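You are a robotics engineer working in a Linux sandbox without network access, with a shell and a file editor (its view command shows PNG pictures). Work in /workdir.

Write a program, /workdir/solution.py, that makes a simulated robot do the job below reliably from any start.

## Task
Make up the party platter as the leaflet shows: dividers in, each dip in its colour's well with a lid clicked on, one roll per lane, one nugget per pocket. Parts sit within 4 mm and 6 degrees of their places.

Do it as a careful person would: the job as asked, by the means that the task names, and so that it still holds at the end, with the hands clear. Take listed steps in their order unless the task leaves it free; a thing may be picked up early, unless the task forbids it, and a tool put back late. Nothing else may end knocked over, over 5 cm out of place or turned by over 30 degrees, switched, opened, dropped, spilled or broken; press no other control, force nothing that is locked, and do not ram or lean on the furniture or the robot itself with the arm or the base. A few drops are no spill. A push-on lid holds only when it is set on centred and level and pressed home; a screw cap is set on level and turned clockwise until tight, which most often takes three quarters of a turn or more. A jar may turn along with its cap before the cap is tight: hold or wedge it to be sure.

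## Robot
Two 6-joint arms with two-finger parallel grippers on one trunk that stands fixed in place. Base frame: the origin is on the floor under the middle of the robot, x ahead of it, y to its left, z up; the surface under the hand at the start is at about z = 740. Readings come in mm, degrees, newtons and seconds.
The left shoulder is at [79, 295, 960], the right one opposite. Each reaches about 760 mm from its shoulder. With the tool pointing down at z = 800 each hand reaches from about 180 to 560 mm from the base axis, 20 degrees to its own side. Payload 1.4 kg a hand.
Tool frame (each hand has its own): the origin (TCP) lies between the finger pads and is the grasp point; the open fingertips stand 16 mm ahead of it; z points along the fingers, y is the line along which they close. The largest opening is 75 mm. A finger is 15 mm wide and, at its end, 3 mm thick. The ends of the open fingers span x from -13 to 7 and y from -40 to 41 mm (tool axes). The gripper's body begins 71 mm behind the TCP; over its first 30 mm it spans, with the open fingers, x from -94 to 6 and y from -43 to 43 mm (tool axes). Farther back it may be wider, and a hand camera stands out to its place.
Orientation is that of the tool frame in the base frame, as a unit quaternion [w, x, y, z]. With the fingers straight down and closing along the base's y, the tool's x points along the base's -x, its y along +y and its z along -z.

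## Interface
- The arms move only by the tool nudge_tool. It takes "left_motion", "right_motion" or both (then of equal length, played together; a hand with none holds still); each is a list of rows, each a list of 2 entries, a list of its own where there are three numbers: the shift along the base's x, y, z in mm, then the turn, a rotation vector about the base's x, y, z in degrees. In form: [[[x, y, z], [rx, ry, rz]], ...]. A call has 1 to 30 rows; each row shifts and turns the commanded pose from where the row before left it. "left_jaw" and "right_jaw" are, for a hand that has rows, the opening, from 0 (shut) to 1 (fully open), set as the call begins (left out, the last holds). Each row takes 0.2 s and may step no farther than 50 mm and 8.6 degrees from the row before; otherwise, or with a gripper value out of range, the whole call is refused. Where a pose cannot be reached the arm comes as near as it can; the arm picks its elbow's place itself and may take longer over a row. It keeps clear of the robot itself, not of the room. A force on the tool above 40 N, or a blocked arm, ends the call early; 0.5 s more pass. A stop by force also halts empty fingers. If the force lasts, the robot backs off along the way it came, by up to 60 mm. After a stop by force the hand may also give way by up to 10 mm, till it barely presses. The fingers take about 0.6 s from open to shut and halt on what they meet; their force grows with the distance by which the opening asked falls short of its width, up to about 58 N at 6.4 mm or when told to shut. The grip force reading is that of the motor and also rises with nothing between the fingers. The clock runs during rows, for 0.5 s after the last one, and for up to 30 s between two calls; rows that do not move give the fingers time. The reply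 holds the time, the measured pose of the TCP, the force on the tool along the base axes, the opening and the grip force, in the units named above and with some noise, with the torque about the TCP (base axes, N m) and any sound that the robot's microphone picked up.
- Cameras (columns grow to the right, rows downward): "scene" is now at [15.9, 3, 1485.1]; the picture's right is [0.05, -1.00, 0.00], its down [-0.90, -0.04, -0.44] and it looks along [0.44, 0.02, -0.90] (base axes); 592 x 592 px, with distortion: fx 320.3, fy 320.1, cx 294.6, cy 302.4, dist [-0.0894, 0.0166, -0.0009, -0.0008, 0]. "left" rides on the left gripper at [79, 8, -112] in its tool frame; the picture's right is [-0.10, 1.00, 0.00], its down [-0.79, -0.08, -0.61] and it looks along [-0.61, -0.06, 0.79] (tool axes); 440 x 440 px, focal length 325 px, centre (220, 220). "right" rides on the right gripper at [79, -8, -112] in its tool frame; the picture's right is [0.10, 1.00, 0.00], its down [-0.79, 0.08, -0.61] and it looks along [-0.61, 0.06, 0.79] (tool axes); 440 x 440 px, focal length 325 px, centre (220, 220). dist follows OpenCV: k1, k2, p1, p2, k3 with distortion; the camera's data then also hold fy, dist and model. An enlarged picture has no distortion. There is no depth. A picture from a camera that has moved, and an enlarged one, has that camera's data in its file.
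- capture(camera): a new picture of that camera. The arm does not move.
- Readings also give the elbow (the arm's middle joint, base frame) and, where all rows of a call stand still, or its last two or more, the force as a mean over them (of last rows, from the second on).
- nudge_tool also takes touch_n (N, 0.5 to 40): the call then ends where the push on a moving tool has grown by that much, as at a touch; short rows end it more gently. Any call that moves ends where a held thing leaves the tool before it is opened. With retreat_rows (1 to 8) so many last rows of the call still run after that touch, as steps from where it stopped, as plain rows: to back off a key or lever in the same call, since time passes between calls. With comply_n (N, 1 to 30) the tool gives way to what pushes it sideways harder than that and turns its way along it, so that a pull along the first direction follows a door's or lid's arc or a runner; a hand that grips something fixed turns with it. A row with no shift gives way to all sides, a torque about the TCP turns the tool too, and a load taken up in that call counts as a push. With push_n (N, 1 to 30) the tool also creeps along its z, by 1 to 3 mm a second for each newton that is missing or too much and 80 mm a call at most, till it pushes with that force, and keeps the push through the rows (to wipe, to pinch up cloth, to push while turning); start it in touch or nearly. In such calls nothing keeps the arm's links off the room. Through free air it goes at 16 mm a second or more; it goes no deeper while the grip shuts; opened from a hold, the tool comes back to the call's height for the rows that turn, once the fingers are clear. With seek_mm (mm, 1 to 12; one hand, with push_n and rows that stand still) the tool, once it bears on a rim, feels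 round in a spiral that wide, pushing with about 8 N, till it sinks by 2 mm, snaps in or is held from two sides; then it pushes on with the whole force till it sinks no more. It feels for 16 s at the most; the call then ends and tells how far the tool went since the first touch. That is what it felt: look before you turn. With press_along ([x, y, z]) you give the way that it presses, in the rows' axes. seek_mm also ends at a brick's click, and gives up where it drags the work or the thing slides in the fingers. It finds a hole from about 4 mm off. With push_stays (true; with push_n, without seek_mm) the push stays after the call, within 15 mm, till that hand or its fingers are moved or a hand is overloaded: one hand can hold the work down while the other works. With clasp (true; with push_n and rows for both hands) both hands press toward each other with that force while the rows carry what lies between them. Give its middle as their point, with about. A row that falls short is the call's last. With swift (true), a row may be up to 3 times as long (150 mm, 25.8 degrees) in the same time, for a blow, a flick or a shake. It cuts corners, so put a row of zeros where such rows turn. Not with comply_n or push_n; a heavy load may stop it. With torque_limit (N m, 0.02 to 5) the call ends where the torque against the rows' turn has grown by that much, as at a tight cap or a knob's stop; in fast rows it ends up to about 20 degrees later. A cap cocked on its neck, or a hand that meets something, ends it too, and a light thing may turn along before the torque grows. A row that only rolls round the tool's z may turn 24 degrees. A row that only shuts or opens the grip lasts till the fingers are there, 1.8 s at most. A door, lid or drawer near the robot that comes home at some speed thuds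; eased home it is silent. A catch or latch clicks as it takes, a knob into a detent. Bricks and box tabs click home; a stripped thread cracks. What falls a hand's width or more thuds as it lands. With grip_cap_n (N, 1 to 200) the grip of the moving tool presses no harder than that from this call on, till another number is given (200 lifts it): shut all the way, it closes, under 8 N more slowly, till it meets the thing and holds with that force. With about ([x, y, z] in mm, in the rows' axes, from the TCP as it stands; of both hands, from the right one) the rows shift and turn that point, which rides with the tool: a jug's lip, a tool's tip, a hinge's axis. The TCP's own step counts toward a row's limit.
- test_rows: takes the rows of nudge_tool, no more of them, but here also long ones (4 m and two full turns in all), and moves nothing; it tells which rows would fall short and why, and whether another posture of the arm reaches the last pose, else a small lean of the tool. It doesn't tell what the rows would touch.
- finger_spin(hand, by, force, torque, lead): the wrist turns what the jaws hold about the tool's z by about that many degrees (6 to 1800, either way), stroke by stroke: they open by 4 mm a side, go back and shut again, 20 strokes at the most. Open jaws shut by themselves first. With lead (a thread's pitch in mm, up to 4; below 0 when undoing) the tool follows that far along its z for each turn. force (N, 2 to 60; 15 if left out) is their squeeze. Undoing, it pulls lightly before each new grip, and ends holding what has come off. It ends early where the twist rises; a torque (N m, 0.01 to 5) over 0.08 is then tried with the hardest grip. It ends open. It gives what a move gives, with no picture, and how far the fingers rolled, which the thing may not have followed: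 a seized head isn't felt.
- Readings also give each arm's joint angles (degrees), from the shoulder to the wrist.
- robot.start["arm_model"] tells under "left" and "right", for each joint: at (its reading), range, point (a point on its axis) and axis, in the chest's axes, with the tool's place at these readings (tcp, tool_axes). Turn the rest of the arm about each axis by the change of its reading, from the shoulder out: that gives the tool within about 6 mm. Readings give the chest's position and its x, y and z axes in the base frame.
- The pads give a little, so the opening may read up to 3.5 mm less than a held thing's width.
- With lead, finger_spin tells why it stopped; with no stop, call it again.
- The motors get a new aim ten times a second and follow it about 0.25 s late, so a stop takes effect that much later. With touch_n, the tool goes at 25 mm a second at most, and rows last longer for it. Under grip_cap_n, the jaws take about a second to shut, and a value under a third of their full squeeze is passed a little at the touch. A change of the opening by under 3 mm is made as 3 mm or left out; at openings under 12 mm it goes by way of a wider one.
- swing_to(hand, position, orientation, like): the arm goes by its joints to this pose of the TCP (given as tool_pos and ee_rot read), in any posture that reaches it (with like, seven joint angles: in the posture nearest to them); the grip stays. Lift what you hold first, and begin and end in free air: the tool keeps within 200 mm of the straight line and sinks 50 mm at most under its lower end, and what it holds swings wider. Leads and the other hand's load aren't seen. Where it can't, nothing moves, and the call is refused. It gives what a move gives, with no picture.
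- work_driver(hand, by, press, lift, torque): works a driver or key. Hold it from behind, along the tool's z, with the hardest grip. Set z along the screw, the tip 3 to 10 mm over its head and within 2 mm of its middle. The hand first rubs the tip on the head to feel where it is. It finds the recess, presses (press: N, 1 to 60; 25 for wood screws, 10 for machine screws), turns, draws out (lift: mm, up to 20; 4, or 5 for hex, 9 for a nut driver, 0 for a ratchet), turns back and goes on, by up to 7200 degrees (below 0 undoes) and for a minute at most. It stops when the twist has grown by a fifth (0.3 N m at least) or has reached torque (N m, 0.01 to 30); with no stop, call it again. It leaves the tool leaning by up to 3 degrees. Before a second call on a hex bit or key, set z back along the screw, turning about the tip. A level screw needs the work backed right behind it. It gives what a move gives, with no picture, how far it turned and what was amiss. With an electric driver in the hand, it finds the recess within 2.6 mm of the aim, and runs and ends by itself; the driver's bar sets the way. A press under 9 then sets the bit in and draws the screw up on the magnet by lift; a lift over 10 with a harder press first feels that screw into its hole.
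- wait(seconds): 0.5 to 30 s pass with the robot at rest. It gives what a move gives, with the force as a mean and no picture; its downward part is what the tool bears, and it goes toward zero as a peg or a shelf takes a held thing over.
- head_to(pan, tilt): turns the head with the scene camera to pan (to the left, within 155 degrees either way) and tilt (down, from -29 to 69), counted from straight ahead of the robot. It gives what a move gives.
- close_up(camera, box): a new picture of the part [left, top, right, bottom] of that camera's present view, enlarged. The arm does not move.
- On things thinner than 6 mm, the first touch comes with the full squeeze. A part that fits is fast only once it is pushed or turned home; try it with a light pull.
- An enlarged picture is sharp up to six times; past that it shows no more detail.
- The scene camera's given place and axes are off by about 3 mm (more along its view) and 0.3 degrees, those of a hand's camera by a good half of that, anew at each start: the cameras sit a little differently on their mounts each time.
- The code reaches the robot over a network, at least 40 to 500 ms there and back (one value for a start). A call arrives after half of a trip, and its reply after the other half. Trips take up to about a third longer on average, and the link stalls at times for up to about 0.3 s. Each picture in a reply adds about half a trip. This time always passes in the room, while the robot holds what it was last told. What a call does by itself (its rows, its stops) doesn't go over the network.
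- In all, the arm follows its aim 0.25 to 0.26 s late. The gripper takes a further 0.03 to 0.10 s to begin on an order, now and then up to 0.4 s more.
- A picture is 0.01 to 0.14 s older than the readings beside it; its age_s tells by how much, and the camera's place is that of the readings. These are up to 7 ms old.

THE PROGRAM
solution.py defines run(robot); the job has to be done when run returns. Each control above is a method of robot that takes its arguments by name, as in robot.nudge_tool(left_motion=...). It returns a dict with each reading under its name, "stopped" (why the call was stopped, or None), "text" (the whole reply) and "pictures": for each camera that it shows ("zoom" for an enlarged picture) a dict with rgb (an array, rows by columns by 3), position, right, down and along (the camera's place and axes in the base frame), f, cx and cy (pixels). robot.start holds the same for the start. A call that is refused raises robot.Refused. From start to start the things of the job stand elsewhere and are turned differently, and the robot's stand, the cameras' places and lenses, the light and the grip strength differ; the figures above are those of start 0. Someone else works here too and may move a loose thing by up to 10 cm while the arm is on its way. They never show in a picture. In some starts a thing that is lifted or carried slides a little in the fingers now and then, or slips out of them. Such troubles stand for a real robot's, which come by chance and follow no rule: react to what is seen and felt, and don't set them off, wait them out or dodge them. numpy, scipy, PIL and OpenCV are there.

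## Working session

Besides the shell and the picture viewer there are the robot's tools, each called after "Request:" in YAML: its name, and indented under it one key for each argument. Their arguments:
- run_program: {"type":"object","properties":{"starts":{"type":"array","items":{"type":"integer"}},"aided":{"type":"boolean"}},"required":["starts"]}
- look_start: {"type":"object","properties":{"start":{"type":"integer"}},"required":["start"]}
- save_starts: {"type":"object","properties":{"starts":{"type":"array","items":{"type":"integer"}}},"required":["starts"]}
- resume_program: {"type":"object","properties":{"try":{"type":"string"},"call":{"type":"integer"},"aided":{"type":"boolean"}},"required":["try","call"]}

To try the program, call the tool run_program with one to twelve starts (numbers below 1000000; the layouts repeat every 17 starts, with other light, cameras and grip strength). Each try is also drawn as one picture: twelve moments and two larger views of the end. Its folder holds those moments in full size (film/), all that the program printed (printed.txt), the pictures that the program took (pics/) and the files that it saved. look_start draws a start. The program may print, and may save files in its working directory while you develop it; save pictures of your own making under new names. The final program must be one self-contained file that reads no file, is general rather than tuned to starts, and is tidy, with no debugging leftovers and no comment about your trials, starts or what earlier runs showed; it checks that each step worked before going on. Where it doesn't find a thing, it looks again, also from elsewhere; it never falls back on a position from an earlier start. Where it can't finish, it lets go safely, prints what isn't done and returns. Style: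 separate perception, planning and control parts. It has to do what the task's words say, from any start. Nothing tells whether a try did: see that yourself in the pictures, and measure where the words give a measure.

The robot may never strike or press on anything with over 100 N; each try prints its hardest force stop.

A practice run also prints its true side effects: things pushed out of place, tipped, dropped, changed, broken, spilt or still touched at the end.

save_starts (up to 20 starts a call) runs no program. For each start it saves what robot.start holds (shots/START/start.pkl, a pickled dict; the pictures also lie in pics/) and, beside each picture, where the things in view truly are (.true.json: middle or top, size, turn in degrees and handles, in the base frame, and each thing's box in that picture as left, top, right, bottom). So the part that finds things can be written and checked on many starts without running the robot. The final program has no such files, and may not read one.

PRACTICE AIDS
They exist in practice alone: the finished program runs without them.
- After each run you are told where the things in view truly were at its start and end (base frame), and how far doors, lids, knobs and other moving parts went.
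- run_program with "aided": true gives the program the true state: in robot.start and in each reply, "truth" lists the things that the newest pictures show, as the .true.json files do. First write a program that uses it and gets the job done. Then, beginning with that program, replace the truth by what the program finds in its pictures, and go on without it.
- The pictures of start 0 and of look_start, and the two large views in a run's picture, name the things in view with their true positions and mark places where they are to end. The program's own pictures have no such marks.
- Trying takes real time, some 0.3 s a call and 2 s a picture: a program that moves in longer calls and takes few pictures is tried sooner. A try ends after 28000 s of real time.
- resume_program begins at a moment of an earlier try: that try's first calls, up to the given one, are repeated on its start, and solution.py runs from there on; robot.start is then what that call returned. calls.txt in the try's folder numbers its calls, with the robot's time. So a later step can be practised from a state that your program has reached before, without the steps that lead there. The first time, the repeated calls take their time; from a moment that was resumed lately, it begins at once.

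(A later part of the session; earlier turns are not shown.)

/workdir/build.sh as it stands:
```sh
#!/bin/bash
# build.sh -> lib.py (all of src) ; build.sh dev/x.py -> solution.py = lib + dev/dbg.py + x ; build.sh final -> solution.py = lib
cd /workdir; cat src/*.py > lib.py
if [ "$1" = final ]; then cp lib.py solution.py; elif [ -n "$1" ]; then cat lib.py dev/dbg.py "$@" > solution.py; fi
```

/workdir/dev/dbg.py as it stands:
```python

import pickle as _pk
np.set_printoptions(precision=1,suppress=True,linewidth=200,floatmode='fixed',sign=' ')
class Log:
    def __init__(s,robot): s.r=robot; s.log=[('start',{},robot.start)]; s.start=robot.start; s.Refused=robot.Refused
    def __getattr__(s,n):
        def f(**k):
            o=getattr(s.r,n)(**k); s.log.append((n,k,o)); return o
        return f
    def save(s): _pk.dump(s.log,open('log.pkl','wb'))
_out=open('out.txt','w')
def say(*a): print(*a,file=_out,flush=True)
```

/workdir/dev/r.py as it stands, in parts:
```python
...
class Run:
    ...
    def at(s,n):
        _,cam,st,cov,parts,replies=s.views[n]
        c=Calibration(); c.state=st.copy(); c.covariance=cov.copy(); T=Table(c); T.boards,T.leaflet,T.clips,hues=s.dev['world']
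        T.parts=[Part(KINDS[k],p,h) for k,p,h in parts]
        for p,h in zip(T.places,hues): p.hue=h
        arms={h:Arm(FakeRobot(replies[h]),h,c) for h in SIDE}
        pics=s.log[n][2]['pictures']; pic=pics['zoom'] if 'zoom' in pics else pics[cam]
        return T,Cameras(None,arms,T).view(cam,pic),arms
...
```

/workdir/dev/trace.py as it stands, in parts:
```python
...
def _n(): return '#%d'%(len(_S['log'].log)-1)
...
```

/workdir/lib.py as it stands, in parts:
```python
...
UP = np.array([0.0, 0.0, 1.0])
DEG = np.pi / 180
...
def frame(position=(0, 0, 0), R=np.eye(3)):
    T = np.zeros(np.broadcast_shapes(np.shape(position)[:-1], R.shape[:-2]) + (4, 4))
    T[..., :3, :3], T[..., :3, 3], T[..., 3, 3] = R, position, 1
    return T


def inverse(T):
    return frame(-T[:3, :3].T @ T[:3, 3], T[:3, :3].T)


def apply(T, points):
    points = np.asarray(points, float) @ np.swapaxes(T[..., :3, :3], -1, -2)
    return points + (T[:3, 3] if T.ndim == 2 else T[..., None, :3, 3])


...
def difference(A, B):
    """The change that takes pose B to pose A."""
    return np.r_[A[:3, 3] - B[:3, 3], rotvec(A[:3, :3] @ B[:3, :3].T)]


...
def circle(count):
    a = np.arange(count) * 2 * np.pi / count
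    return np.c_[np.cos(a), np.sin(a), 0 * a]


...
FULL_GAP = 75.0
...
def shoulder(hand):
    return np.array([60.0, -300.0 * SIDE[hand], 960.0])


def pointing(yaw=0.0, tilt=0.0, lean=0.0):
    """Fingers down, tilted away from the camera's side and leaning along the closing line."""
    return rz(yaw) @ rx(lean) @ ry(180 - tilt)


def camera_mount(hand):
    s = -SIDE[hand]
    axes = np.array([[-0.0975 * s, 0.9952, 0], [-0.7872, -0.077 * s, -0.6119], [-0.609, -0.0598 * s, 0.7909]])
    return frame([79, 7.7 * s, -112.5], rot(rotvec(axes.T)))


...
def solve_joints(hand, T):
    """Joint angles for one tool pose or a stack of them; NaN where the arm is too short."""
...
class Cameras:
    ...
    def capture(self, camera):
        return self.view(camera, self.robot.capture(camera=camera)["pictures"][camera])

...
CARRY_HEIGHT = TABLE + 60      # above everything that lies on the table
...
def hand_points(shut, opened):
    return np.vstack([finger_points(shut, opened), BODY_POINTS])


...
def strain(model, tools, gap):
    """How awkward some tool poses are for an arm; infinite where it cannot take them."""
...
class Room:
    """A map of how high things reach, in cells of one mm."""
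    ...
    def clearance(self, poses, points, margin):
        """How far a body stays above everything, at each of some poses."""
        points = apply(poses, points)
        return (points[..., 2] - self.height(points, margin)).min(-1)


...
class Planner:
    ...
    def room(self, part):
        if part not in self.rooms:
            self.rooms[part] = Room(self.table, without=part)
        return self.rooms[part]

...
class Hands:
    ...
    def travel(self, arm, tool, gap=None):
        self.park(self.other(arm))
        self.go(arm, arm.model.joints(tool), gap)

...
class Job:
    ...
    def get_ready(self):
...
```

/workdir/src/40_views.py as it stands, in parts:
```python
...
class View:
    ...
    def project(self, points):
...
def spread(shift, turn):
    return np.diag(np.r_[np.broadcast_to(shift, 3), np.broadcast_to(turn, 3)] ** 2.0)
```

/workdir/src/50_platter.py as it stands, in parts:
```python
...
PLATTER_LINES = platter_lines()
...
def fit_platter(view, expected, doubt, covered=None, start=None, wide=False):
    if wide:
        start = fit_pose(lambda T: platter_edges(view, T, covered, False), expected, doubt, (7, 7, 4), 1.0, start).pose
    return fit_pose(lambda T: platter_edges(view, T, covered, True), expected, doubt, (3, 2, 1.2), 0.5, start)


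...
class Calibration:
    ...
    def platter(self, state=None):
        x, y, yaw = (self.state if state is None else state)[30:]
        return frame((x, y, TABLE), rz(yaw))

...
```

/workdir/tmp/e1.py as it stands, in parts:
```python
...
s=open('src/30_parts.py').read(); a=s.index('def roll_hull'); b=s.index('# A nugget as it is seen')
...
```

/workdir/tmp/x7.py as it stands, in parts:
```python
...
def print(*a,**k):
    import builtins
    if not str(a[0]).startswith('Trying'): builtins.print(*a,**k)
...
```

Request:
resume_program:
  try: "044_start200"
  call: 469

```text
start 200: the program ran to its end; ended at 1434 s after 164 calls; force stops 0; side effects: none; picture: runs/045_start200/film.png
truly, at the start (base frame, mm): party platter middle [417.0, 22.0, 755.0], turned -89.0 degrees; platter divider middle [394.0, -361.0, 767.0], turned -90.0 degrees; platter divider middle [394.0, -407.0, 767.0], turned -90.0 degrees; golden spring roll middle [225.0, 450.0, 760.0], turned -84.0 degrees; golden spring roll middle [291.0, 421.0, 760.0], turned -91.0 degrees; golden spring roll middle [349.0, 416.0, 760.0], turned -88.0 degrees; golden spring roll middle [407.0, 423.0, 760.0], turned -92.0 degrees; golden spring roll middle [465.0, 418.0, 760.0], turned -87.0 degrees; golden spring roll middle [570.0, 487.0, 752.0], turned 106.0 degrees; golden nugget middle [217.0, 322.0, 759.0], turned 99.0 degrees; golden nugget middle [289.0, 271.0, 759.0], turned 15.0 degrees; golden nugget middle [351.0, 285.0, 759.0], turned 93.0 degrees; golden nugget middle [409.0, 294.0, 759.0], turned -86.0 degrees; golden nugget middle [600.0, 342.0, 751.0], turned 116.0 degrees; chilli dip cup middle [383.0, -207.0, 764.0], turned -90.0 degrees; mustard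 dip cup middle [484.0, -272.0, 764.0], turned 19.0 degrees
truly, at the end (base frame, mm): party platter middle [417.0, 22.0, 755.0], turned -89.0 degrees; platter divider middle [416.0, 64.0, 765.0], turned -89.0 degrees; platter divider middle [418.0, -20.0, 765.0], turned -89.0 degrees; golden spring roll middle [355.0, 127.0, 758.0], turned -90.0 degrees; golden spring roll middle [437.0, 128.0, 758.0], turned -89.0 degrees; golden spring roll middle [513.0, 130.0, 758.0], turned -90.0 degrees; golden spring roll middle [396.0, 127.0, 758.0], turned -90.0 degrees; golden spring roll middle [474.0, 128.0, 758.0], turned -89.0 degrees; golden spring roll middle [422.0, 207.0, 752.0], turned -179.0 degrees; golden nugget middle [217.0, 322.0, 759.0], turned 99.0 degrees; golden nugget middle [289.0, 271.0, 759.0], turned 15.0 degrees; golden nugget middle [351.0, 285.0, 759.0], turned 93.0 degrees; golden nugget middle [409.0, 294.0, 759.0], turned -86.0 degrees; golden nugget middle [600.0, 342.0, 751.0], turned 116.0 degrees; golden nugget middle [526.0, 389.0, 759.0], turned -91.0 degrees; chilli dip cup middle [339.0, 21.0, 762.0], turned -90.0 degrees
Not done: divider 1
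Not done: divider 2
Not done: dip 1
Not done: dip 2
Not done: dip 3
Not done: lid 1
Not done: lid 2
Not done: lid 3
Not done: roll 6
Not done: nugget 1
Not done: nugget 2
Not done: nugget 3
Not done: nugget 4
Not done: nugget 5
Not done: nugget 6
```

```bash
cd /workdir && cat runs/045_start200/out.txt | cut -c1-200
```

```text
  sight #4 scene True (301, 461) [ 0.2  0.1 -0.8]
  sight #6 left False (225, 415) [ 0.0  0.0  0.0]
  sight #8 left False (179, 342) [ 0.0  0.0  0.0]
  sight #11 left False (132, 392) [ 0.0  0.0  0.0]
  sight #13 left False (36, 347) [ 0.0  0.0  0.0]
  sight #15 scene True (64, 461) [ 0.0 -0.0  0.1]
  sight #16 scene True (59, 461) [ 0.0 -0.0  0.1]
#18 survey [2, 0, 3, 6, 6]
  sight #20 left True (155, 211) [-9.0 -8.9 -2.0]
  sight #22 left True (83, 159) [ 0.0 -1.1  0.7]
  sight #25 left True (28, 147) [ 1.2 -1.4  0.3]
  sight #27 left True (169, 188) [-0.3 -0.0  0.1]
  sight #29 scene True (258, 266) [ 0.0 -0.1 -0.0]
  sight #31 right True (145, 178) [ 0.7 -1.2  3.8]
  sight #33 right True (29, 147) [-0.7  2.4  0.3]
  sight #36 right True (61, 168) [-0.6  1.1 -0.3]
  sight #38 right True (180, 196) [-1.6  0.6 -0.7]
  sight #40 scene True (258, 266) [-0.0 -0.0 -0.0]
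  sight #44 scene True (262, 269) [-0.0 -0.0 -0.0]
#46 survey [2, 0, 3, 6, 6]
ready [2, 0, 3, 6, 6] platter [ 418.4   21.2    0.6] offsets [-1.9  1.8  2.8] [ 1.2  0.8  2.5]
#70 SETBACK no roll is found that can be put in (30, 49)
  sight #73 scene True (262, 269) [-0.0 -0.0 -0.0]
#75 survey [2, 0, 3, 6, 6]
#77 look right [ 195.0 -229.8  755.0] True
#79 look right [ 195.0 -369.8  755.0] True
#81 look right [ 640.0 -229.8  755.0] True
#83 look right [ 640.0 -369.8  755.0] True
#86 look left [ 420.0  431.2  755.0] True
#89 look right [ 420.0 -229.8  755.0] True
#92 look left [ 420.0  291.2  755.0] True
#95 look right [ 420.0 -369.8  755.0] True
#97 look right [ 195.0   21.2  755.0] True
#99 look right [ 400.0   21.2  755.0] True
#99 t1232 MOVE l roll(422,207)->(325,350)* c40.7 y0 t0 l-42 a29 g27/33/32
  sight #103 left False (36, 63) [ 0.0  0.0  0.0]
  seen #103 [ 4.3 -6.6 -0.3  0.2  1.7 -0.2] (103, 103) 
#103 t1264 MOVE l roll(426,201)->(318,126) c6.2 y0 t0 l0 a0 g28/35/33
  sight #105 left False (18, 20) [ 0.0  0.0  0.0]
  seen #105 [-3.0  4.0 -0.1 -0.0  0.3  0.1] (115, 125) 
#105 SETBACK no roll is found that can be put in (115, 125)
  sight #107 scene True (260, 268) [-0.0 -0.0 -0.0]
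#109 survey [2, 0, 3, 6, 6]
#111 look right [ 195.0 -229.8  755.0] True
#113 look right [ 195.0 -369.8  755.0] True
#115 look right [ 640.0 -229.8  755.0] True
#117 look right [ 640.0 -369.8  755.0] True
#120 look left [ 420.0  431.2  755.0] True
#123 look right [ 420.0 -229.8  755.0] True
#126 look left [ 420.0  291.2  755.0] True
#129 look right [ 420.0 -369.8  755.0] True
#131 look right [ 195.0   21.2  755.0] True
#133 look right [ 400.0   21.2  755.0] True
#133 SETBACK no roll is found that can be put in (24, 40)
  sight #136 scene True (261, 269) [-0.0  0.0 -0.0]
#138 survey [2, 0, 3, 6, 6]
#140 look right [ 195.0 -229.8  755.0] True
#142 look right [ 195.0 -369.8  755.0] True
#144 look right [ 640.0 -229.8  755.0] True
#146 look right [ 640.0 -369.8  755.0] True
#149 look left [ 420.0  431.2  755.0] True
#152 look right [ 420.0 -229.8  755.0] True
#155 look left [ 420.0  291.2  755.0] True
#158 look right [ 420.0 -369.8  755.0] True
#160 look right [ 195.0   21.2  755.0] True
#162 look right [ 400.0   21.2  755.0] True
END #164 t 1409.0 [('d', 5.1, 1.5), ('d', 4.6, 1.2), None, None, None, ('l', 1.5, 0.1), ('l', 1.4, 0.2), ('l', 1.2, 0.2), ('r', 1.7, 0.9), ('r', 0.9, 1.3), ('r', 2.5, 1.5), ('r', 1.3, 1.2), ('r', 1.0,
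platter [ 418.4   21.2    0.6]
real 172 s
```

```bash
cd /workdir && cat dev/r.py && cat > dev/t17.py <<'E'
from r import *
R=Run('045_start200'); ims=[]
for n in (103,105):
    T,v,arms=R.at(n)
    q=arms['left'].joints if hasattr(arms['left'],'joints') else None
    print(n,q,R.log[n][2].get('pictures',{}).get('left',{}).get('age_s'))
    im=np.ascontiguousarray(cv2.resize(v.rgb,None,fx=2,fy=2).astype(np.uint8))
    for g,(pts,o) in enumerate(PLATTER_LINES):
        for u in v.project(apply(T.platter,pts)): cv2.circle(im,tuple((u*2).astype(int).tolist()),2,(0,255,0),-1)
    for p in T.parts:
        for u in v.project(p.corners): cv2.circle(im,tuple((u*2).astype(int).tolist()),1,(255,0,255),-1)
    ims.append(im)
from PIL import Image
Image.fromarray(np.hstack(ims)).save('/workdir/tmp/a.png')
E
cd dev && python3 t17.py
```

```text
import sys; sys.path[:0]=['/workdir/dev','/workdir']
from w import *
class FakeRobot:
    def __init__(s,start): s.start=start
class Run:
    def __init__(s,name):
        import glob; d=min(glob.glob("/workdir/runs/%s*"%name),key=len); s.dir=d
        s.log=pickle.load(open(d+'/log.pkl','rb')); s.dev=pickle.load(open(d+'/dev.pkl','rb')); s.views={v[0]:v for v in s.dev['views']}
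    def at(s,n):
        _,cam,st,cov,parts,replies=s.views[n]
        c=Calibration(); c.state=st.copy(); c.covariance=cov.copy(); T=Table(c); T.boards,T.leaflet,T.clips,hues=s.dev['world']
        T.parts=[Part(KINDS[k],p,h) for k,p,h in parts]
        for p,h in zip(T.places,hues): p.hue=h
        arms={h:Arm(FakeRobot(replies[h]),h,c) for h in SIDE}
        pics=s.log[n][2]['pictures']; pic=pics['zoom'] if 'zoom' in pics else pics[cam]
        return T,Cameras(None,arms,T).view(cam,pic),arms
def crop(v,centre,edges,mask=None,r=42,size=300,reach=1.2,img=None,gain=1):
    u=v.project(centre); s=v.scale(centre)*r; k=size/(2*s)
    img=v.rgb if img is None else img
    M=np.array([[k,0,size/2-k*(u[0]-.5)],[0,k,size/2-k*(u[1]-.5)]]); im=(cv2.warpAffine(img.astype(np.float32),M,(size,size),flags=cv2.INTER_CUBIC)*gain).clip(0,255).astype(np.uint8).copy()
    if im.ndim==2: im=np.dstack([im]*3).copy()
    for e in edges:
        if not len(e.points): continue
        o,vis,f=find_edges(v,e,reach,mask); uv=(v.project(e.points)-u)*k+size/2
        for a,b,c,d in zip(uv,o,vis,f): cv2.circle(im,tuple(int(x) for x in a),1,(0,255,0) if d and abs(b)<.9 else (255,0,0) if c else (0,0,255),-1)
    return im
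def nearest(T,xy,kind=None): return min([p for p in T.parts if kind in(None,p.kind)],key=lambda p:norm(p.centre[:2]-xy))
103 [-11.2  53.5  73.0  64.4  46.8 -18.2] 0.041
105 [ 12.7  42.1  83.3  56.9  87.7   9.5] 0.017
```

View /workdir/tmp/a.png

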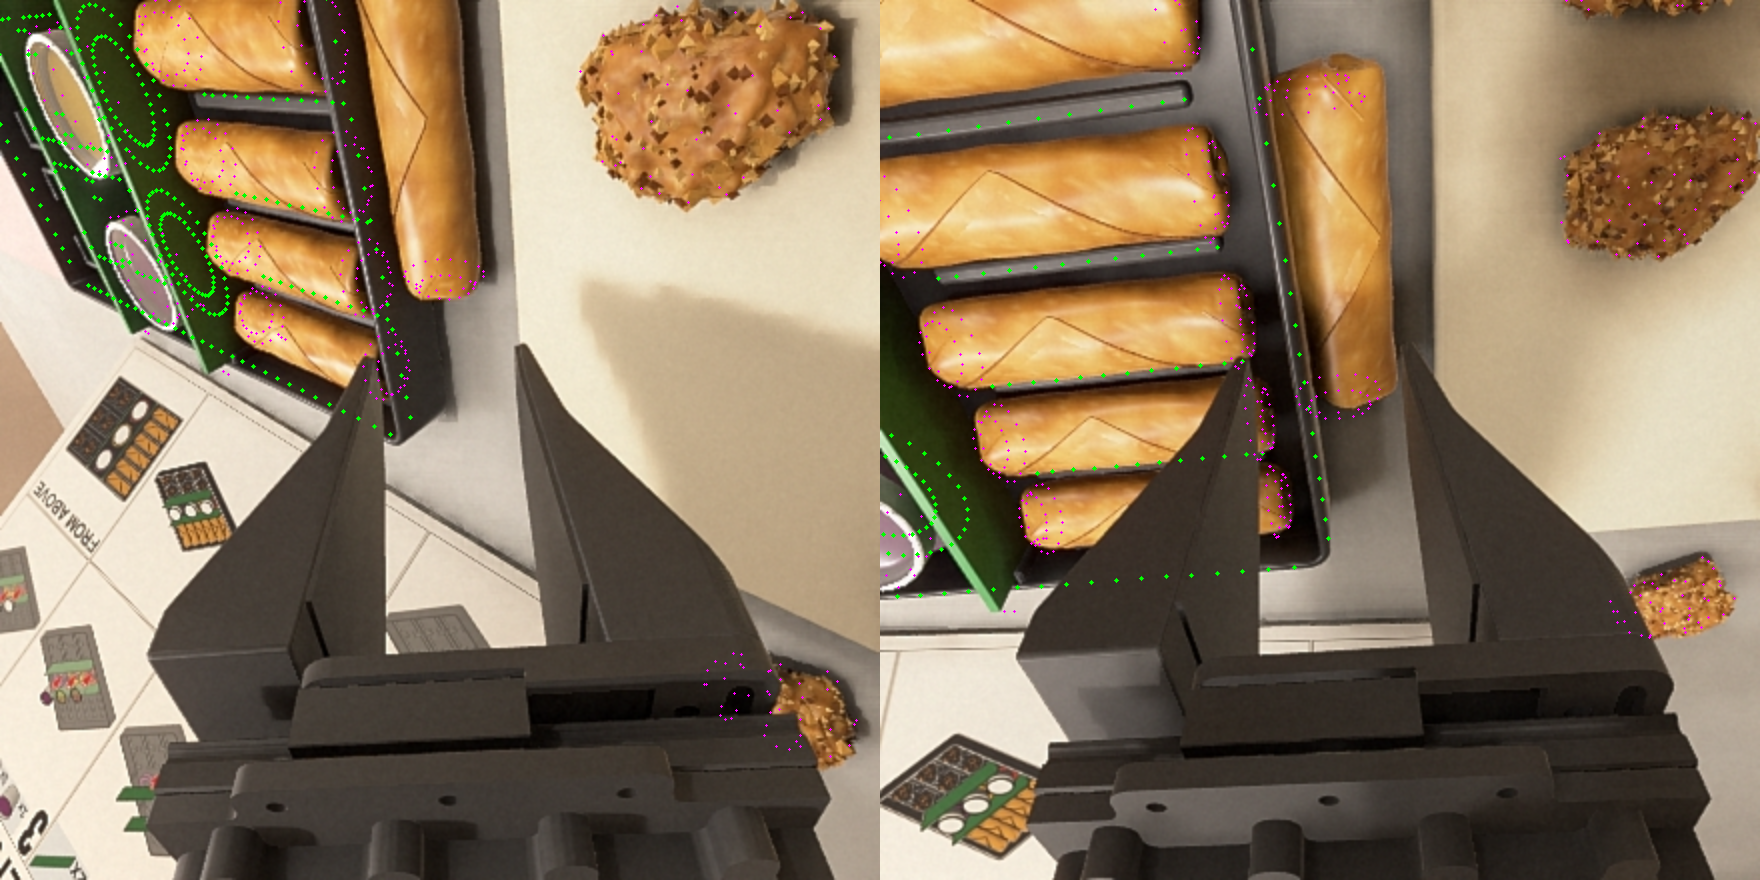

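```bash
cd /workdir && cat > dev/x14.py <<'E'

def _work(s):
    s.get_ready()
    T=s.table; centre=T.platter[:3,3]+UP*10; room=Room(T); pts=hand_points(FULL_GAP,FULL_GAP)
    for arm in s.arms.values():
        model=arm.model; bearing=np.arctan2(*(centre-shoulder(arm.hand))[1::-1])/DEG
        for yaw,tilt in ((0,0),(-45,10),(45,10),(0,25),(90,0),(-90,0)):
            for lean in (-48,-32,-16,0,16,32,48):
                R=pointing(bearing+yaw,tilt,lean)
                for d in (240,280,320):
                    ahead=model.mount[:3,3]+d*(model.mount[:3,:3]@[0,-0.17,1])
                    tool=frame(centre-R@ahead,R)[None]
                    if strain(model,tool,FULL_GAP)[0]<3 and room.clearance(tool,pts,25)[0]>20 and apply(tool,pts)[...,2].min()>CARRY_HEIGHT:
                        try:
                            s.hands.travel(arm,tool[0],FULL_GAP); s.cameras.capture(arm.hand); say(_n(),'shot',arm.hand,yaw,tilt,lean,d)
                        except Setback as e: say('setback',e)
                        break
Job.work=_work
Job.report=lambda s:None
E
./build.sh dev/trace.py dev/x14.py; python3 -c "import solution"
```

```text
(no output)
```

Request:
run_program:
  starts: [13,30,5]

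```text
start 13: the program ran to its end; ended at 328 s after 146 calls; force stops 0; side effects: none; picture: runs/046_start13/film.png
truly, at the start (base frame, mm): party platter middle [417.0, 22.0, 755.0], turned -89.0 degrees; platter divider middle [394.0, -361.0, 767.0], turned -90.0 degrees; platter divider middle [394.0, -407.0, 767.0], turned -90.0 degrees; golden spring roll middle [225.0, 450.0, 760.0], turned -84.0 degrees; golden spring roll middle [291.0, 421.0, 760.0], turned -91.0 degrees; golden spring roll middle [349.0, 416.0, 760.0], turned -88.0 degrees; golden spring roll middle [407.0, 423.0, 760.0], turned -92.0 degrees; golden spring roll middle [465.0, 418.0, 760.0], turned -87.0 degrees; golden spring roll middle [570.0, 487.0, 752.0], turned 106.0 degrees; golden nugget middle [217.0, 322.0, 759.0], turned 99.0 degrees; golden nugget middle [289.0, 271.0, 759.0], turned 15.0 degrees; golden nugget middle [351.0, 285.0, 759.0], turned 93.0 degrees; golden nugget middle [409.0, 294.0, 759.0], turned -86.0 degrees; golden nugget middle [600.0, 342.0, 751.0], turned 116.0 degrees; golden nugget middle [526.0, 389.0, 759.0], turned -91.0 degrees; chilli dip cup middle [383.0, -207.0, 764.0], turned -90.0 degrees
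truly, at the end (base frame, mm): party platter middle [346.0, 51.0, 755.0], turned -89.0 degrees; platter divider middle [394.0, -361.0, 767.0], turned -90.0 degrees; platter divider middle [394.0, -407.0, 767.0], turned -90.0 degrees; golden spring roll middle [225.0, 450.0, 760.0], turned -84.0 degrees; golden spring roll middle [291.0, 421.0, 760.0], turned -91.0 degrees; golden spring roll middle [349.0, 416.0, 760.0], turned -88.0 degrees; golden spring roll middle [407.0, 423.0, 760.0], turned -92.0 degrees; golden spring roll middle [465.0, 418.0, 760.0], turned -87.0 degrees; golden spring roll middle [570.0, 487.0, 752.0], turned 106.0 degrees; golden nugget middle [217.0, 322.0, 759.0], turned 99.0 degrees; golden nugget middle [289.0, 271.0, 759.0], turned 15.0 degrees; golden nugget middle [351.0, 285.0, 759.0], turned 93.0 degrees; golden nugget middle [409.0, 294.0, 759.0], turned -86.0 degrees; golden nugget middle [600.0, 342.0, 751.0], turned 116.0 degrees; golden nugget middle [526.0, 389.0, 759.0], turned -91.0 degrees; chilli dip cup middle [383.0, -207.0, 764.0], turned -90.0 degrees

start 30: the program ran to its end; ended at 348 s after 141 calls; force stops 0; side effects: none; picture: runs/046_start30/film.png
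truly, at the start (base frame, mm): party platter middle [417.0, 22.0, 755.0], turned -89.0 degrees; platter divider middle [394.0, -361.0, 767.0], turned -90.0 degrees; platter divider middle [394.0, -407.0, 767.0], turned -90.0 degrees; golden spring roll middle [225.0, 450.0, 760.0], turned -84.0 degrees; golden spring roll middle [291.0, 421.0, 760.0], turned -91.0 degrees; golden spring roll middle [349.0, 416.0, 760.0], turned -88.0 degrees; golden spring roll middle [407.0, 423.0, 760.0], turned -92.0 degrees; golden spring roll middle [465.0, 418.0, 760.0], turned -87.0 degrees; golden spring roll middle [570.0, 487.0, 752.0], turned 106.0 degrees; golden nugget middle [217.0, 322.0, 759.0], turned 99.0 degrees; golden nugget middle [289.0, 271.0, 759.0], turned 15.0 degrees; golden nugget middle [351.0, 285.0, 759.0], turned 93.0 degrees; golden nugget middle [409.0, 294.0, 759.0], turned -86.0 degrees; golden nugget middle [600.0, 342.0, 751.0], turned 116.0 degrees; golden nugget middle [526.0, 389.0, 759.0], turned -91.0 degrees; chilli dip cup middle [383.0, -207.0, 764.0], turned -90.0 degrees
truly, at the end (base frame, mm): party platter middle [417.0, 22.0, 755.0], turned -89.0 degrees; platter divider middle [394.0, -361.0, 767.0], turned -90.0 degrees; platter divider middle [394.0, -407.0, 767.0], turned -90.0 degrees; golden spring roll middle [225.0, 450.0, 760.0], turned -84.0 degrees; golden spring roll middle [291.0, 421.0, 760.0], turned -91.0 degrees; golden spring roll middle [349.0, 416.0, 760.0], turned -88.0 degrees; golden spring roll middle [407.0, 423.0, 760.0], turned -92.0 degrees; golden spring roll middle [465.0, 418.0, 760.0], turned -87.0 degrees; golden spring roll middle [570.0, 487.0, 752.0], turned 106.0 degrees; golden nugget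 middle [217.0, 322.0, 759.0], turned 99.0 degrees; golden nugget middle [289.0, 271.0, 759.0], turned 15.0 degrees; golden nugget middle [351.0, 285.0, 759.0], turned 93.0 degrees; golden nugget middle [409.0, 294.0, 759.0], turned -86.0 degrees; golden nugget middle [600.0, 342.0, 751.0], turned 116.0 degrees; golden nugget middle [526.0, 389.0, 759.0], turned -91.0 degrees; chilli dip cup middle [383.0, -207.0, 764.0], turned -90.0 degrees

start 5: the program ran to its end; ended at 317 s after 145 calls; force stops 0; side effects: none; picture: runs/046_start5/film.png
truly, at the start (base frame, mm): party platter middle [342.0, 49.0, 755.0], turned -89.0 degrees; platter divider middle [345.0, -343.0, 767.0], turned -90.0 degrees; platter divider middle [345.0, -389.0, 767.0], turned -90.0 degrees; golden spring roll middle [179.0, 472.0, 760.0], turned 108.0 degrees; golden spring roll middle [241.0, 430.0, 760.0], turned -88.0 degrees; golden spring roll middle [299.0, 428.0, 760.0], turned -85.0 degrees; golden spring roll middle [356.0, 438.0, 760.0], turned -89.0 degrees; golden spring roll middle [415.0, 435.0, 760.0], turned -84.0 degrees; golden spring roll middle [531.0, 482.0, 752.0], turned 119.0 degrees; golden nugget middle [192.0, 290.0, 759.0], turned -81.0 degrees; golden nugget middle [249.0, 301.0, 759.0], turned -92.0 degrees; golden nugget middle [307.0, 297.0, 759.0], turned 96.0 degrees; golden nugget middle [365.0, 309.0, 759.0], turned -83.0 degrees; golden nugget middle [472.0, 347.0, 759.0], turned -7.0 degrees; golden nugget middle [563.0, 336.0, 751.0], turned 159.0 degrees; chilli dip cup middle [335.0, -189.0, 764.0], turned -90.0 degrees
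truly, at the end (base frame, mm): party platter middle [342.0, 49.0, 755.0], turned -89.0 degrees; platter divider middle [345.0, -343.0, 767.0], turned -90.0 degrees; platter divider middle [345.0, -389.0, 767.0], turned -90.0 degrees; golden spring roll middle [179.0, 472.0, 760.0], turned 108.0 degrees; golden spring roll middle [241.0, 430.0, 760.0], turned -88.0 degrees; golden spring roll middle [299.0, 428.0, 760.0], turned -85.0 degrees; golden spring roll middle [356.0, 438.0, 760.0], turned -89.0 degrees; golden spring roll middle [415.0, 435.0, 760.0], turned -84.0 degrees; golden spring roll middle [531.0, 482.0, 752.0], turned 119.0 degrees; golden nugget middle [192.0, 290.0, 759.0], turned -81.0 degrees; golden nugget middle [249.0, 301.0, 759.0], turned -92.0 degrees; golden nugget middle [307.0, 297.0, 759.0], turned 96.0 degrees; golden nugget middle [365.0, 309.0, 759.0], turned -83.0 degrees; golden nugget middle [472.0, 347.0, 759.0], turned -7.0 degrees; golden nugget middle [563.0, 336.0, 751.0], turned 159.0 degrees; chilli dip cup middle [335.0, -189.0, 764.0], turned -90.0 degrees
```

```bash
cd /workdir && grep -c shot runs/046*/out.txt; grep -v shot runs/046_start13/out.txt | cut -c1-150; cat > dev/t18.py <<'E'
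from r import *
import re
D=[]
for name in ('046_start30','046_start5','046_start13'):
    R=Run(name)
    for l in open(R.dir+'/out.txt'):
        m=re.match(r'#(\d+) shot (\w+) (\S+) (\S+) (\S+) (\S+)',l)
        if not m: continue
        n=int(m.group(1)); T,v,arms=R.at(n)
        doubt=T.calibration.doubt(v)+spread([4,4,4],[1,1,1])
        f=fit_platter(v,T.platter,doubt,v.covered,None,True)
        q=solve_joints(v.camera,v.stated@inverse(camera_mount(v.camera)))
        err=difference(f.pose,T.platter)
        print(name[-2:],l.strip(),f.matched,f.visible,err.round(1),q.round())
        if f.share>.75 and f.visible>100: D.append(dict(run=name,hand=v.camera,q=q,rel=inverse(v.pose)@f.pose,info=f.information,state=T.calibration.state,lean=int(m.group(5)),eye=v.eye))
pickle.dump(D,open('/workdir/tmp/lean.pkl','wb'))
E
cd dev; python3 t18.py | head -110
```

```text
runs/046_start13/out.txt:52
runs/046_start30/out.txt:50
runs/046_start5/out.txt:51
#32 survey [2, 3, 3, 6, 6]
ready [2, 3, 3, 6, 6] platter [ 418.9   21.4    0.9] offsets [-2.1  1.8  2.8] [ 1.2  1.1  2.3]
real 148 s
30 #34 shot left 0 0 -16 240 338 363 [-0.1 -1.0  0.4 -0.3  0.0 -0.0] [ 28.0  54.0  57.0  75.0  72.0 -14.0]
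30 #36 shot left 0 0 0 240 320 345 [ 0.0 -0.4 -0.4  0.1 -0.0 -0.1] [36.0 49.0 63.0 70.0 87.0 -5.0]
30 #38 shot left 0 0 16 240 324 326 [-0.2  1.0 -0.6  0.4  0.1 -0.1] [  45.0   52.0   61.0   72.0  103.0    4.0]
30 #40 shot left 0 0 32 240 332 337 [-0.1  1.8 -0.7  0.7  0.1  0.1] [  53.0   60.0   52.0   79.0  118.0   14.0]
30 #42 shot left -45 10 0 240 313 335 [ 0.4  0.2  0.5  0.0 -0.1  0.0] [ 33.0  40.0  80.0  56.0  80.0 -52.0]
30 #44 shot left -45 10 16 240 326 337 [-0.5 -0.5 -0.4  0.4 -0.1 -0.2] [ 40.0  27.0 105.0  32.0  92.0 -49.0]
30 #46 shot left -45 10 32 280 352 362 [-0.6  0.2 -1.0  0.6  0.0 -0.1] [ 48.0  12.0 127.0  15.0 107.0 -45.0]
30 #48 shot left -45 10 48 320 375 396 [-0.6  0.5 -2.5  0.9  0.0  0.0] [ 61.0   4.0 147.0  -1.0 125.0 -41.0]
30 #51 shot left 45 10 -48 320 379 389 [ 0.6 -0.5  0.6 -0.3 -0.2 -0.2] [   8.0    8.0  145.0    0.0   47.0   27.0]
30 #53 shot left 45 10 -32 280 372 390 [-0.5 -1.3 -0.2 -0.1  0.1 -0.4] [  23.0   13.0  128.0   15.0   67.0   35.0]
30 #55 shot left 45 10 -16 240 334 347 [-0.3 -0.6 -0.3  0.1  0.1 -0.3] [  32.0   27.0  106.0   32.0   82.0   38.0]
30 #57 shot left 45 10 0 240 331 344 [ 0.6  0.5 -0.4  0.3 -0.0 -0.2] [ 40.0  38.0  84.0  53.0  95.0  43.0]
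30 #59 shot left 45 10 16 240 331 342 [-0.4  1.8 -0.5  0.5  0.3  0.0] [  45.0   58.0   49.0   82.0  105.0   49.0]
30 #61 shot left 0 25 -32 320 391 399 [ 1.8 -1.1  2.3 -0.5 -0.4  0.0] [  7.0  22.0 115.0  37.0  49.0 -23.0]
30 #63 shot left 0 25 -16 280 386 400 [-0.5 -1.8  0.6 -0.1 -0.0 -0.4] [ 22.0  17.0 119.0  25.0  67.0 -12.0]
30 #65 shot left 0 25 0 240 348 353 [-0.0 -0.9 -0.9  0.2  0.1 -0.3] [ 36.0  21.0 117.0  19.0  87.0  -5.0]
30 #67 shot left 0 25 16 280 355 368 [ 0.2  0.0 -0.9  0.5  0.1 -0.2] [ 48.0  15.0 121.0  23.0 106.0  -0.0]
30 #69 shot left 0 25 32 280 346 353 [ 0.1  0.4 -0.7  0.7  0.1 -0.0] [  60.0   23.0  116.0   27.0  124.0    6.0]
30 #71 shot left 90 0 -48 320 379 407 [-0.7  1.5 -3.3  0.6  0.2 -0.2] [ 43.0  -5.0 161.0 -22.0  91.0  91.0]
30 #73 shot left 90 0 -32 280 365 382 [ 0.2  1.7 -1.8  0.4  0.0 -0.1] [  38.0    8.0  134.0    9.0   87.0   87.0]
30 #75 shot left 90 0 -16 240 307 316 [ 0.8  1.7 -0.9  0.1 -0.1 -0.1] [  35.0   27.0  104.0   35.0   87.0   84.0]
30 #77 shot left 90 0 0 240 313 319 [-0.2  0.7 -0.6  0.0 -0.0 -0.1] [ 35.0  46.0  69.0  67.0  88.0  84.0]
30 #80 shot left -90 0 0 240 319 326 [-1.5 -0.4 -0.2  0.2 -0.0 -0.1] [ 38.0  49.0  65.0  69.0  88.0 -93.0]
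30 #82 shot left -90 0 16 240 339 346 [-1.4 -0.4 -0.4  0.3 -0.1 -0.1] [ 38.0  28.0 102.0  36.0  87.0 -93.0]
30 #84 shot left -90 0 32 240 348 360 [-1.6 -0.0 -1.4  0.6 -0.1 -0.1] [ 38.0  17.0 129.0   4.0  87.0 -93.0]
30 #86 shot left -90 0 48 280 404 419 [-1.4  1.5 -4.0  0.7  0.1  0.0] [ 34.0   7.0 155.0 -29.0  85.0 -95.0]
30 #91 shot right 0 0 -16 240 308 311 [ 1.1 -1.0  0.4 -0.3 -0.3 -0.0] [  50.0   57.0   50.0   74.0  104.0    7.0]
30 #93 shot right 0 0 0 240 308 313 [ 1.2  0.3  0.4  0.2 -0.1 -0.1] [42.0 55.0 53.0 71.0 88.0 -2.0]
30 #95 shot right 0 0 16 240 324 327 [-0.1  0.3  0.2  0.4  0.1 -0.1] [ 33.0  57.0  51.0  73.0  72.0 -11.0]
30 #97 shot right -45 10 0 240 322 335 [ 0.2  0.1  0.4 -0.2 -0.2  0.1] [ 45.0  43.0  76.0  54.0  96.0  46.0]
30 #99 shot right -45 10 16 240 328 337 [ 0.2 -1.0 -0.5  0.0  0.0 -0.1] [  38.0   29.0  101.0   30.0   84.0   42.0]
30 #101 shot right -45 10 32 280 367 375 [-0.6 -0.6 -0.9  0.1  0.2 -0.1] [  30.0   15.0  125.0   11.0   68.0   39.0]
30 #103 shot right -45 10 48 320 354 381 [-0.7  0.1 -2.0  0.0  0.2 -0.3] [ 17.0   9.0 144.0  -7.0  50.0  35.0]
30 #106 shot right 45 10 -48 320 364 396 [ 0.0 -1.0 -1.8 -0.6 -0.2  0.0] [ 66.0   8.0 142.0  -4.0 127.0 -38.0]
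30 #108 shot right 45 10 -32 280 339 351 [ 1.1 -2.1 -1.4 -0.5 -0.1 -0.2] [ 53.0  15.0 123.0  13.0 108.0 -43.0]
30 #110 shot right 45 10 -16 240 323 323 [ 0.4 -1.2 -0.7 -0.2 -0.1 -0.1] [ 45.0  30.0 100.0  30.0  93.0 -46.0]
30 #112 shot right 45 10 0 240 321 322 [-0.1  0.4  0.1  0.2  0.1 -0.1] [ 38.0  43.0  75.0  54.0  81.0 -50.0]
30 #114 shot right 0 25 -32 280 330 344 [ 1.0 -0.5  1.1 -0.4 -0.4  0.0] [  64.0   27.0  110.0   26.0  125.0    8.0]
30 #116 shot right 0 25 -16 280 342 348 [ 2.1 -2.1 -0.1 -0.4 -0.3 -0.2] [  54.0   18.0  116.0   21.0  108.0    3.0]
30 #118 shot right 0 25 0 240 322 324 [ 0.3 -1.0 -1.0 -0.1  0.0 -0.1] [ 42.0  24.0 112.0  18.0  89.0  -2.0]
30 #120 shot right 0 25 16 280 348 375 [-0.4  0.8 -0.3  0.0  0.0 -0.1] [ 29.0  19.0 116.0  21.0  69.0  -7.0]
30 #122 shot right 0 25 32 320 355 390 [ 0.2  1.4  0.6  0.3 -0.0 -0.3] [ 14.0  22.0 114.0  31.0  50.0 -18.0]
30 #125 shot right 90 0 -48 280 383 392 [-3.4 -0.3 -4.7 -0.6  0.3  0.1] [ 39.0  10.0 151.0 -31.0  87.0 -93.0]
30 #127 shot right 90 0 -32 240 325 325 [-2.6 -0.1 -2.2 -0.3  0.2  0.1] [ 43.0  20.0 125.0   2.0  89.0 -91.0]
30 #129 shot right 90 0 -16 240 309 320 [-1.5 -0.4 -0.8 -0.0  0.2  0.0] [ 43.0  31.0  98.0  34.0  89.0 -90.0]
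30 #131 shot right 90 0 0 240 308 313 [-0.2 -0.8  0.0 -0.0  0.1 -0.1] [ 43.0  52.0  58.0  69.0  88.0 -91.0]
30 #134 shot right -90 0 0 240 292 323 [ 0.7 -1.8  0.2 -0.3  0.0 -0.2] [ 41.0  52.0  59.0  68.0  88.0  87.0]
30 #136 shot right -90 0 16 240 315 320 [ 0.0 -1.6 -0.3 -0.3 -0.0 -0.1] [ 41.0  31.0  99.0  33.0  88.0  88.0]
30 #138 shot right -90 0 32 280 362 370 [-1.5 -1.5 -1.7 -0.6  0.1 -0.1] [  44.0   11.0  128.0    7.0   90.0   90.0]
30 #140 shot right -90 0 48 320 358 390 [-1.2 -2.9 -4.1 -0.7  0.1 -0.2] [ 50.0  -1.0 157.0 -25.0  95.0  94.0]
t5 #36 shot left 0 0 -32 280 401 408 [-0.8 -2.2  1.7 -0.4  0.1  0.2] [ 17.0  40.0  83.0  73.0  61.0 -29.0]
t5 #38 shot left 0 0 -16 240 339 362 [-0.5 -1.5  0.4 -0.2  0.0 -0.0] [ 30.0  35.0  91.0  59.0  73.0 -13.0]
t5 #40 shot left 0 0 0 240 320 346 [ 0.2 -0.6  0.2  0.0 -0.1 -0.1] [40.0 31.0 94.0 56.0 89.0 -2.0]
t5 #42 shot left 0 0 16 240 316 322 [ 0.4  1.4  0.2  0.4 -0.2 -0.2] [  51.0   33.0   93.0   58.0  105.0   10.0]
t5 #44 shot left 0 0 32 240 335 337 [ 0.8  1.9  0.5  0.6 -0.3 -0.2] [  61.0   42.0   86.0   65.0  119.0   22.0]
t5 #46 shot left 0 0 48 280 354 358 [ 1.4  1.1  1.0  0.6 -0.2 -0.2] [  72.0   53.0   72.0   85.0  129.0   41.0]
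t5 #48 shot left -45 10 -16 240 334 336 [-0.8 -0.7  1.2 -0.3  0.3  0.3] [ 30.0  41.0  82.0  67.0  73.0 -57.0]
t5 #50 shot left -45 10 0 240 318 332 [-1.2 -1.5  0.8 -0.2  0.0 -0.1] [ 36.0  24.0 106.0  45.0  81.0 -51.0]
t5 #52 shot left -45 10 16 240 320 331 [-0.8  0.1 -0.1  0.2  0.0 -0.1] [ 45.0  12.0 125.0  26.0  94.0 -44.0]
t5 #54 shot left -45 10 32 280 364 368 [-0.5  0.7 -0.1  0.3 -0.0 -0.2] [ 56.0  -4.0 144.0  14.0 110.0 -38.0]
t5 #56 shot left 45 10 -32 280 379 395 [-0.7  0.7 -0.8 -0.2  0.2  0.0] [ 23.0  -2.0 145.0  15.0  66.0  34.0]
t5 #58 shot left 45 10 -16 240 331 344 [-1.5  0.9 -0.4  0.1  0.2 -0.2] [  35.0   11.0  127.0   25.0   83.0   41.0]
t5 #60 shot left 45 10 0 240 336 345 [-0.1  1.4 -0.2  0.5 -0.1 -0.1] [  45.0   22.0  109.0   44.0   96.0   47.0]
t5 #62 shot left 45 10 16 240 336 349 [-0.4  2.6  0.2  0.8 -0.1 -0.1] [  51.0   38.0   86.0   65.0  106.0   55.0]
t5 #64 shot left 0 25 -32 320 424 437 [ 1.0 -1.8  2.4 -0.6 -0.1  0.2] [  3.0  10.0 130.0  39.0  50.0 -30.0]
t5 #66 shot left 0 25 -16 280 391 400 [-1.4 -1.6  0.8 -0.3  0.1 -0.2] [ 22.0   2.0 137.0  23.0  67.0 -12.0]
t5 #68 shot left 0 25 0 240 347 357 [-1.0  0.6 -0.5  0.1  0.1 -0.2] [ 40.0   6.0 136.0  14.0  88.0  -2.0]
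t5 #70 shot left 0 25 16 280 358 373 [ 0.5  1.8  0.3  0.4 -0.1 -0.2] [ 56.0  -1.0 138.0  22.0 109.0   7.0]
t5 #72 shot left 90 0 -32 280 367 384 [-1.4  3.4 -2.0  0.4  0.2  0.1] [ 43.0 -10.0 150.0   9.0  90.0  91.0]
t5 #74 shot left 90 0 -16 240 317 321 [-0.9  2.6 -1.5  0.3 -0.0  0.0] [  39.0   12.0  126.0   28.0   88.0   87.0]
t5 #76 shot left 90 0 0 240 310 319 [-1.5  1.4 -0.5  0.4  0.0 -0.1] [ 39.0  28.0  99.0  54.0  89.0  88.0]
t5 #78 shot left 90 0 16 240 319 328 [-1.7  1.5 -0.0  0.5  0.2  0.0] [ 40.0  50.0  64.0  83.0  90.0  88.0]
t5 #81 shot left -90 0 -16 240 306 318 [-2.0 -0.7  0.5  0.2  0.3 -0.0] [ 42.0  54.0  59.0  86.0  89.0 -90.0]
t5 #83 shot left -90 0 0 240 321 332 [-1.9 -1.1  0.2  0.0  0.2 -0.1] [ 42.0  30.0  95.0  56.0  89.0 -89.0]
t5 #85 shot left -90 0 16 240 347 354 [-2.1 -0.4  0.1  0.1  0.3 -0.1] [ 43.0  13.0 123.0  29.0  89.0 -89.0]
t5 #87 shot left -90 0 32 240 355 359 [-2.9  0.2 -0.9  0.2  0.3 -0.2] [ 43.0   1.0 147.0  -0.0  89.0 -89.0]
t5 #92 shot right 0 0 -32 240 313 323 [ 1.3  0.2  1.7 -0.3 -0.6  0.2] [  70.0   55.0   60.0   73.0  120.0   26.0]
t5 #94 shot right 0 0 -16 240 314 322 [ 2.2 -0.2  1.0 -0.1 -0.5 -0.1] [  61.0   46.0   70.0   64.0  106.0   15.0]
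t5 #96 shot right 0 0 0 240 320 323 [ 1.5  0.1  0.5  0.2 -0.1 -0.1] [ 51.0  43.0  73.0  61.0  90.0   6.0]
t5 #98 shot right 0 0 16 240 329 331 [ 0.1 -0.2 -0.0  0.1  0.2 -0.1] [42.0 46.0 70.0 64.0 74.0 -5.0]
t5 #100 shot right 0 0 32 240 339 340 [-0.1  0.6 -0.2  0.1  0.4 -0.1] [ 34.0  55.0  61.0  72.0  60.0 -15.0]
t5 #102 shot right -45 10 -16 240 331 343 [ 0.7 -0.9  1.8 -0.3 -0.3  0.1] [  61.0   52.0   60.0   73.0  107.0   60.0]
t5 #104 shot right -45 10 0 240 328 335 [ 1.4 -1.4  0.9 -0.1 -0.2 -0.2] [ 56.0  33.0  91.0  47.0  98.0  54.0]
t5 #106 shot right -45 10 16 240 325 333 [ 0.3 -1.7 -0.2 -0.0  0.2 -0.2] [  48.0   21.0  112.0   25.0   85.0   49.0]
t5 #108 shot right -45 10 32 280 364 372 [-0.3 -1.5 -1.4  0.0  0.4 -0.1] [  38.0    7.0  134.0    9.0   70.0   45.0]
t5 #110 shot right -45 10 48 320 385 402 [-1.0 -0.6 -2.5  0.1  0.6 -0.0] [ 23.0   1.0 151.0  -5.0  50.0  37.0]
t5 #113 shot right 45 10 -32 280 348 358 [-0.7  0.2 -0.0 -0.1 -0.2  0.0] [ 65.0   7.0 131.0  12.0 111.0 -34.0]
t5 #115 shot right 45 10 -16 240 327 327 [ 0.0 -0.7  0.1  0.0 -0.0 -0.2] [ 56.0  22.0 111.0  27.0  95.0 -37.0]
t5 #117 shot right 45 10 0 240 330 330 [-0.3  0.5  0.1  0.2  0.1 -0.1] [ 48.0  34.0  89.0  47.0  83.0 -42.0]
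t5 #119 shot right 45 10 16 240 326 333 [-0.9  0.4  0.2  0.1  0.4 -0.2] [ 42.0  53.0  58.0  73.0  73.0 -49.0]
t5 #121 shot right 0 25 -16 240 325 330 [ 0.2  0.0  0.7 -0.1 -0.2  0.0] [  63.0   19.0  119.0   16.0  109.0   10.0]
t5 #123 shot right 0 25 0 240 321 326 [ 0.5 -1.0 -0.3 -0.0  0.1 -0.1] [  52.0   16.0  122.0   14.0   91.0    6.0]
t5 #125 shot right 0 25 16 280 380 385 [-0.2 -0.3 -0.3  0.0  0.2 -0.1] [ 37.0  11.0 125.0  19.0  70.0  -1.0]
t5 #127 shot right 0 25 32 320 408 426 [-0.1  0.4 -0.6  0.1  0.3 -0.2] [ 21.0  16.0 122.0  31.0  52.0 -15.0]
t5 #130 shot right 90 0 -48 280 392 397 [-3.9 -0.8 -3.6 -0.3  0.5  0.0] [ 50.0   0.0 159.0 -31.0  89.0 -85.0]
t5 #132 shot right 90 0 -32 240 354 357 [-3.1 -0.2 -1.4 -0.2  0.3 -0.0] [ 54.0  12.0 134.0  -1.0  92.0 -82.0]
t5 #134 shot right 90 0 -16 240 326 341 [-1.4 -0.6 -0.2 -0.0  0.1 -0.2] [ 53.0  23.0 108.0  30.0  91.0 -83.0]
t5 #136 shot right 90 0 0 240 328 335 [-0.3 -0.1  0.3 -0.1  0.2 -0.1] [ 53.0  42.0  75.0  60.0  90.0 -83.0]
t5 #139 shot right -90 0 0 240 326 341 [ 0.5 -1.5  0.9 -0.2  0.0 -0.2] [ 51.0  40.0  78.0  60.0  90.0  95.0]
t5 #141 shot right -90 0 16 240 331 337 [-0.4 -2.1 -0.1 -0.2  0.1 -0.2] [  51.0   22.0  110.0   29.0   90.0   95.0]
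t5 #143 shot right -90 0 32 240 333 347 [-0.9 -2.8 -1.8 -0.3  0.3 -0.2] [ 51.0  11.0 136.0  -3.0  90.0  95.0]
13 #34 shot left 0 0 -32 240 370 383 [ 0.4 -1.1  1.2 -0.5 -0.1  0.2] [ 20.0  65.0  45.0  85.0  57.0 -24.0]
13 #36 shot left 0 0 -16 240 343 365 [ 0.0 -0.8  0.7 -0.2 -0.1 -0.0] [ 27.0  54.0  58.0  74.0  72.0 -14.0]
13 #38 shot left 0 0 0 240 325 346 [ 0.2 -0.4  0.1  0.1 -0.1 -0.1] [36.0 49.0 63.0 70.0 88.0 -5.0]
13 #40 shot left 0 0 16 240 325 330 [-0.2  0.9 -0.4  0.5  0.0 -0.1] [  45.0   52.0   61.0   72.0  103.0    5.0]
13 #42 shot left 0 0 32 240 331 340 [-0.3  1.7 -0.6  0.8  0.1  0.0] [  53.0   60.0   51.0   80.0  118.0   15.0]
13 #44 shot left -45 10 0 240 323 335 [ 0.8 -0.3  0.5 -0.2 -0.2  0.1] [ 32.0  40.0  80.0  56.0  80.0 -52.0]
13 #46 shot left -45 10 16 240 329 339 [-0.5 -0.5 -0.3  0.3 -0.1 -0.2] [ 39.0  27.0 104.0  33.0  92.0 -48.0]
13 #48 shot left -45 10 32 280 359 365 [-0.6 -0.2 -0.8  0.6 -0.1 -0.2] [ 48.0  12.0 127.0  15.0 107.0 -45.0]
13 #50 shot left -45 10 48 320 369 393 [-0.4  0.4 -2.4  0.9 -0.1 -0.1] [ 61.0   3.0 146.0  -1.0 126.0 -40.0]Exception ignored on flushing sys.stdout:
BrokenPipeError: [Errno 32] Broken pipe
```

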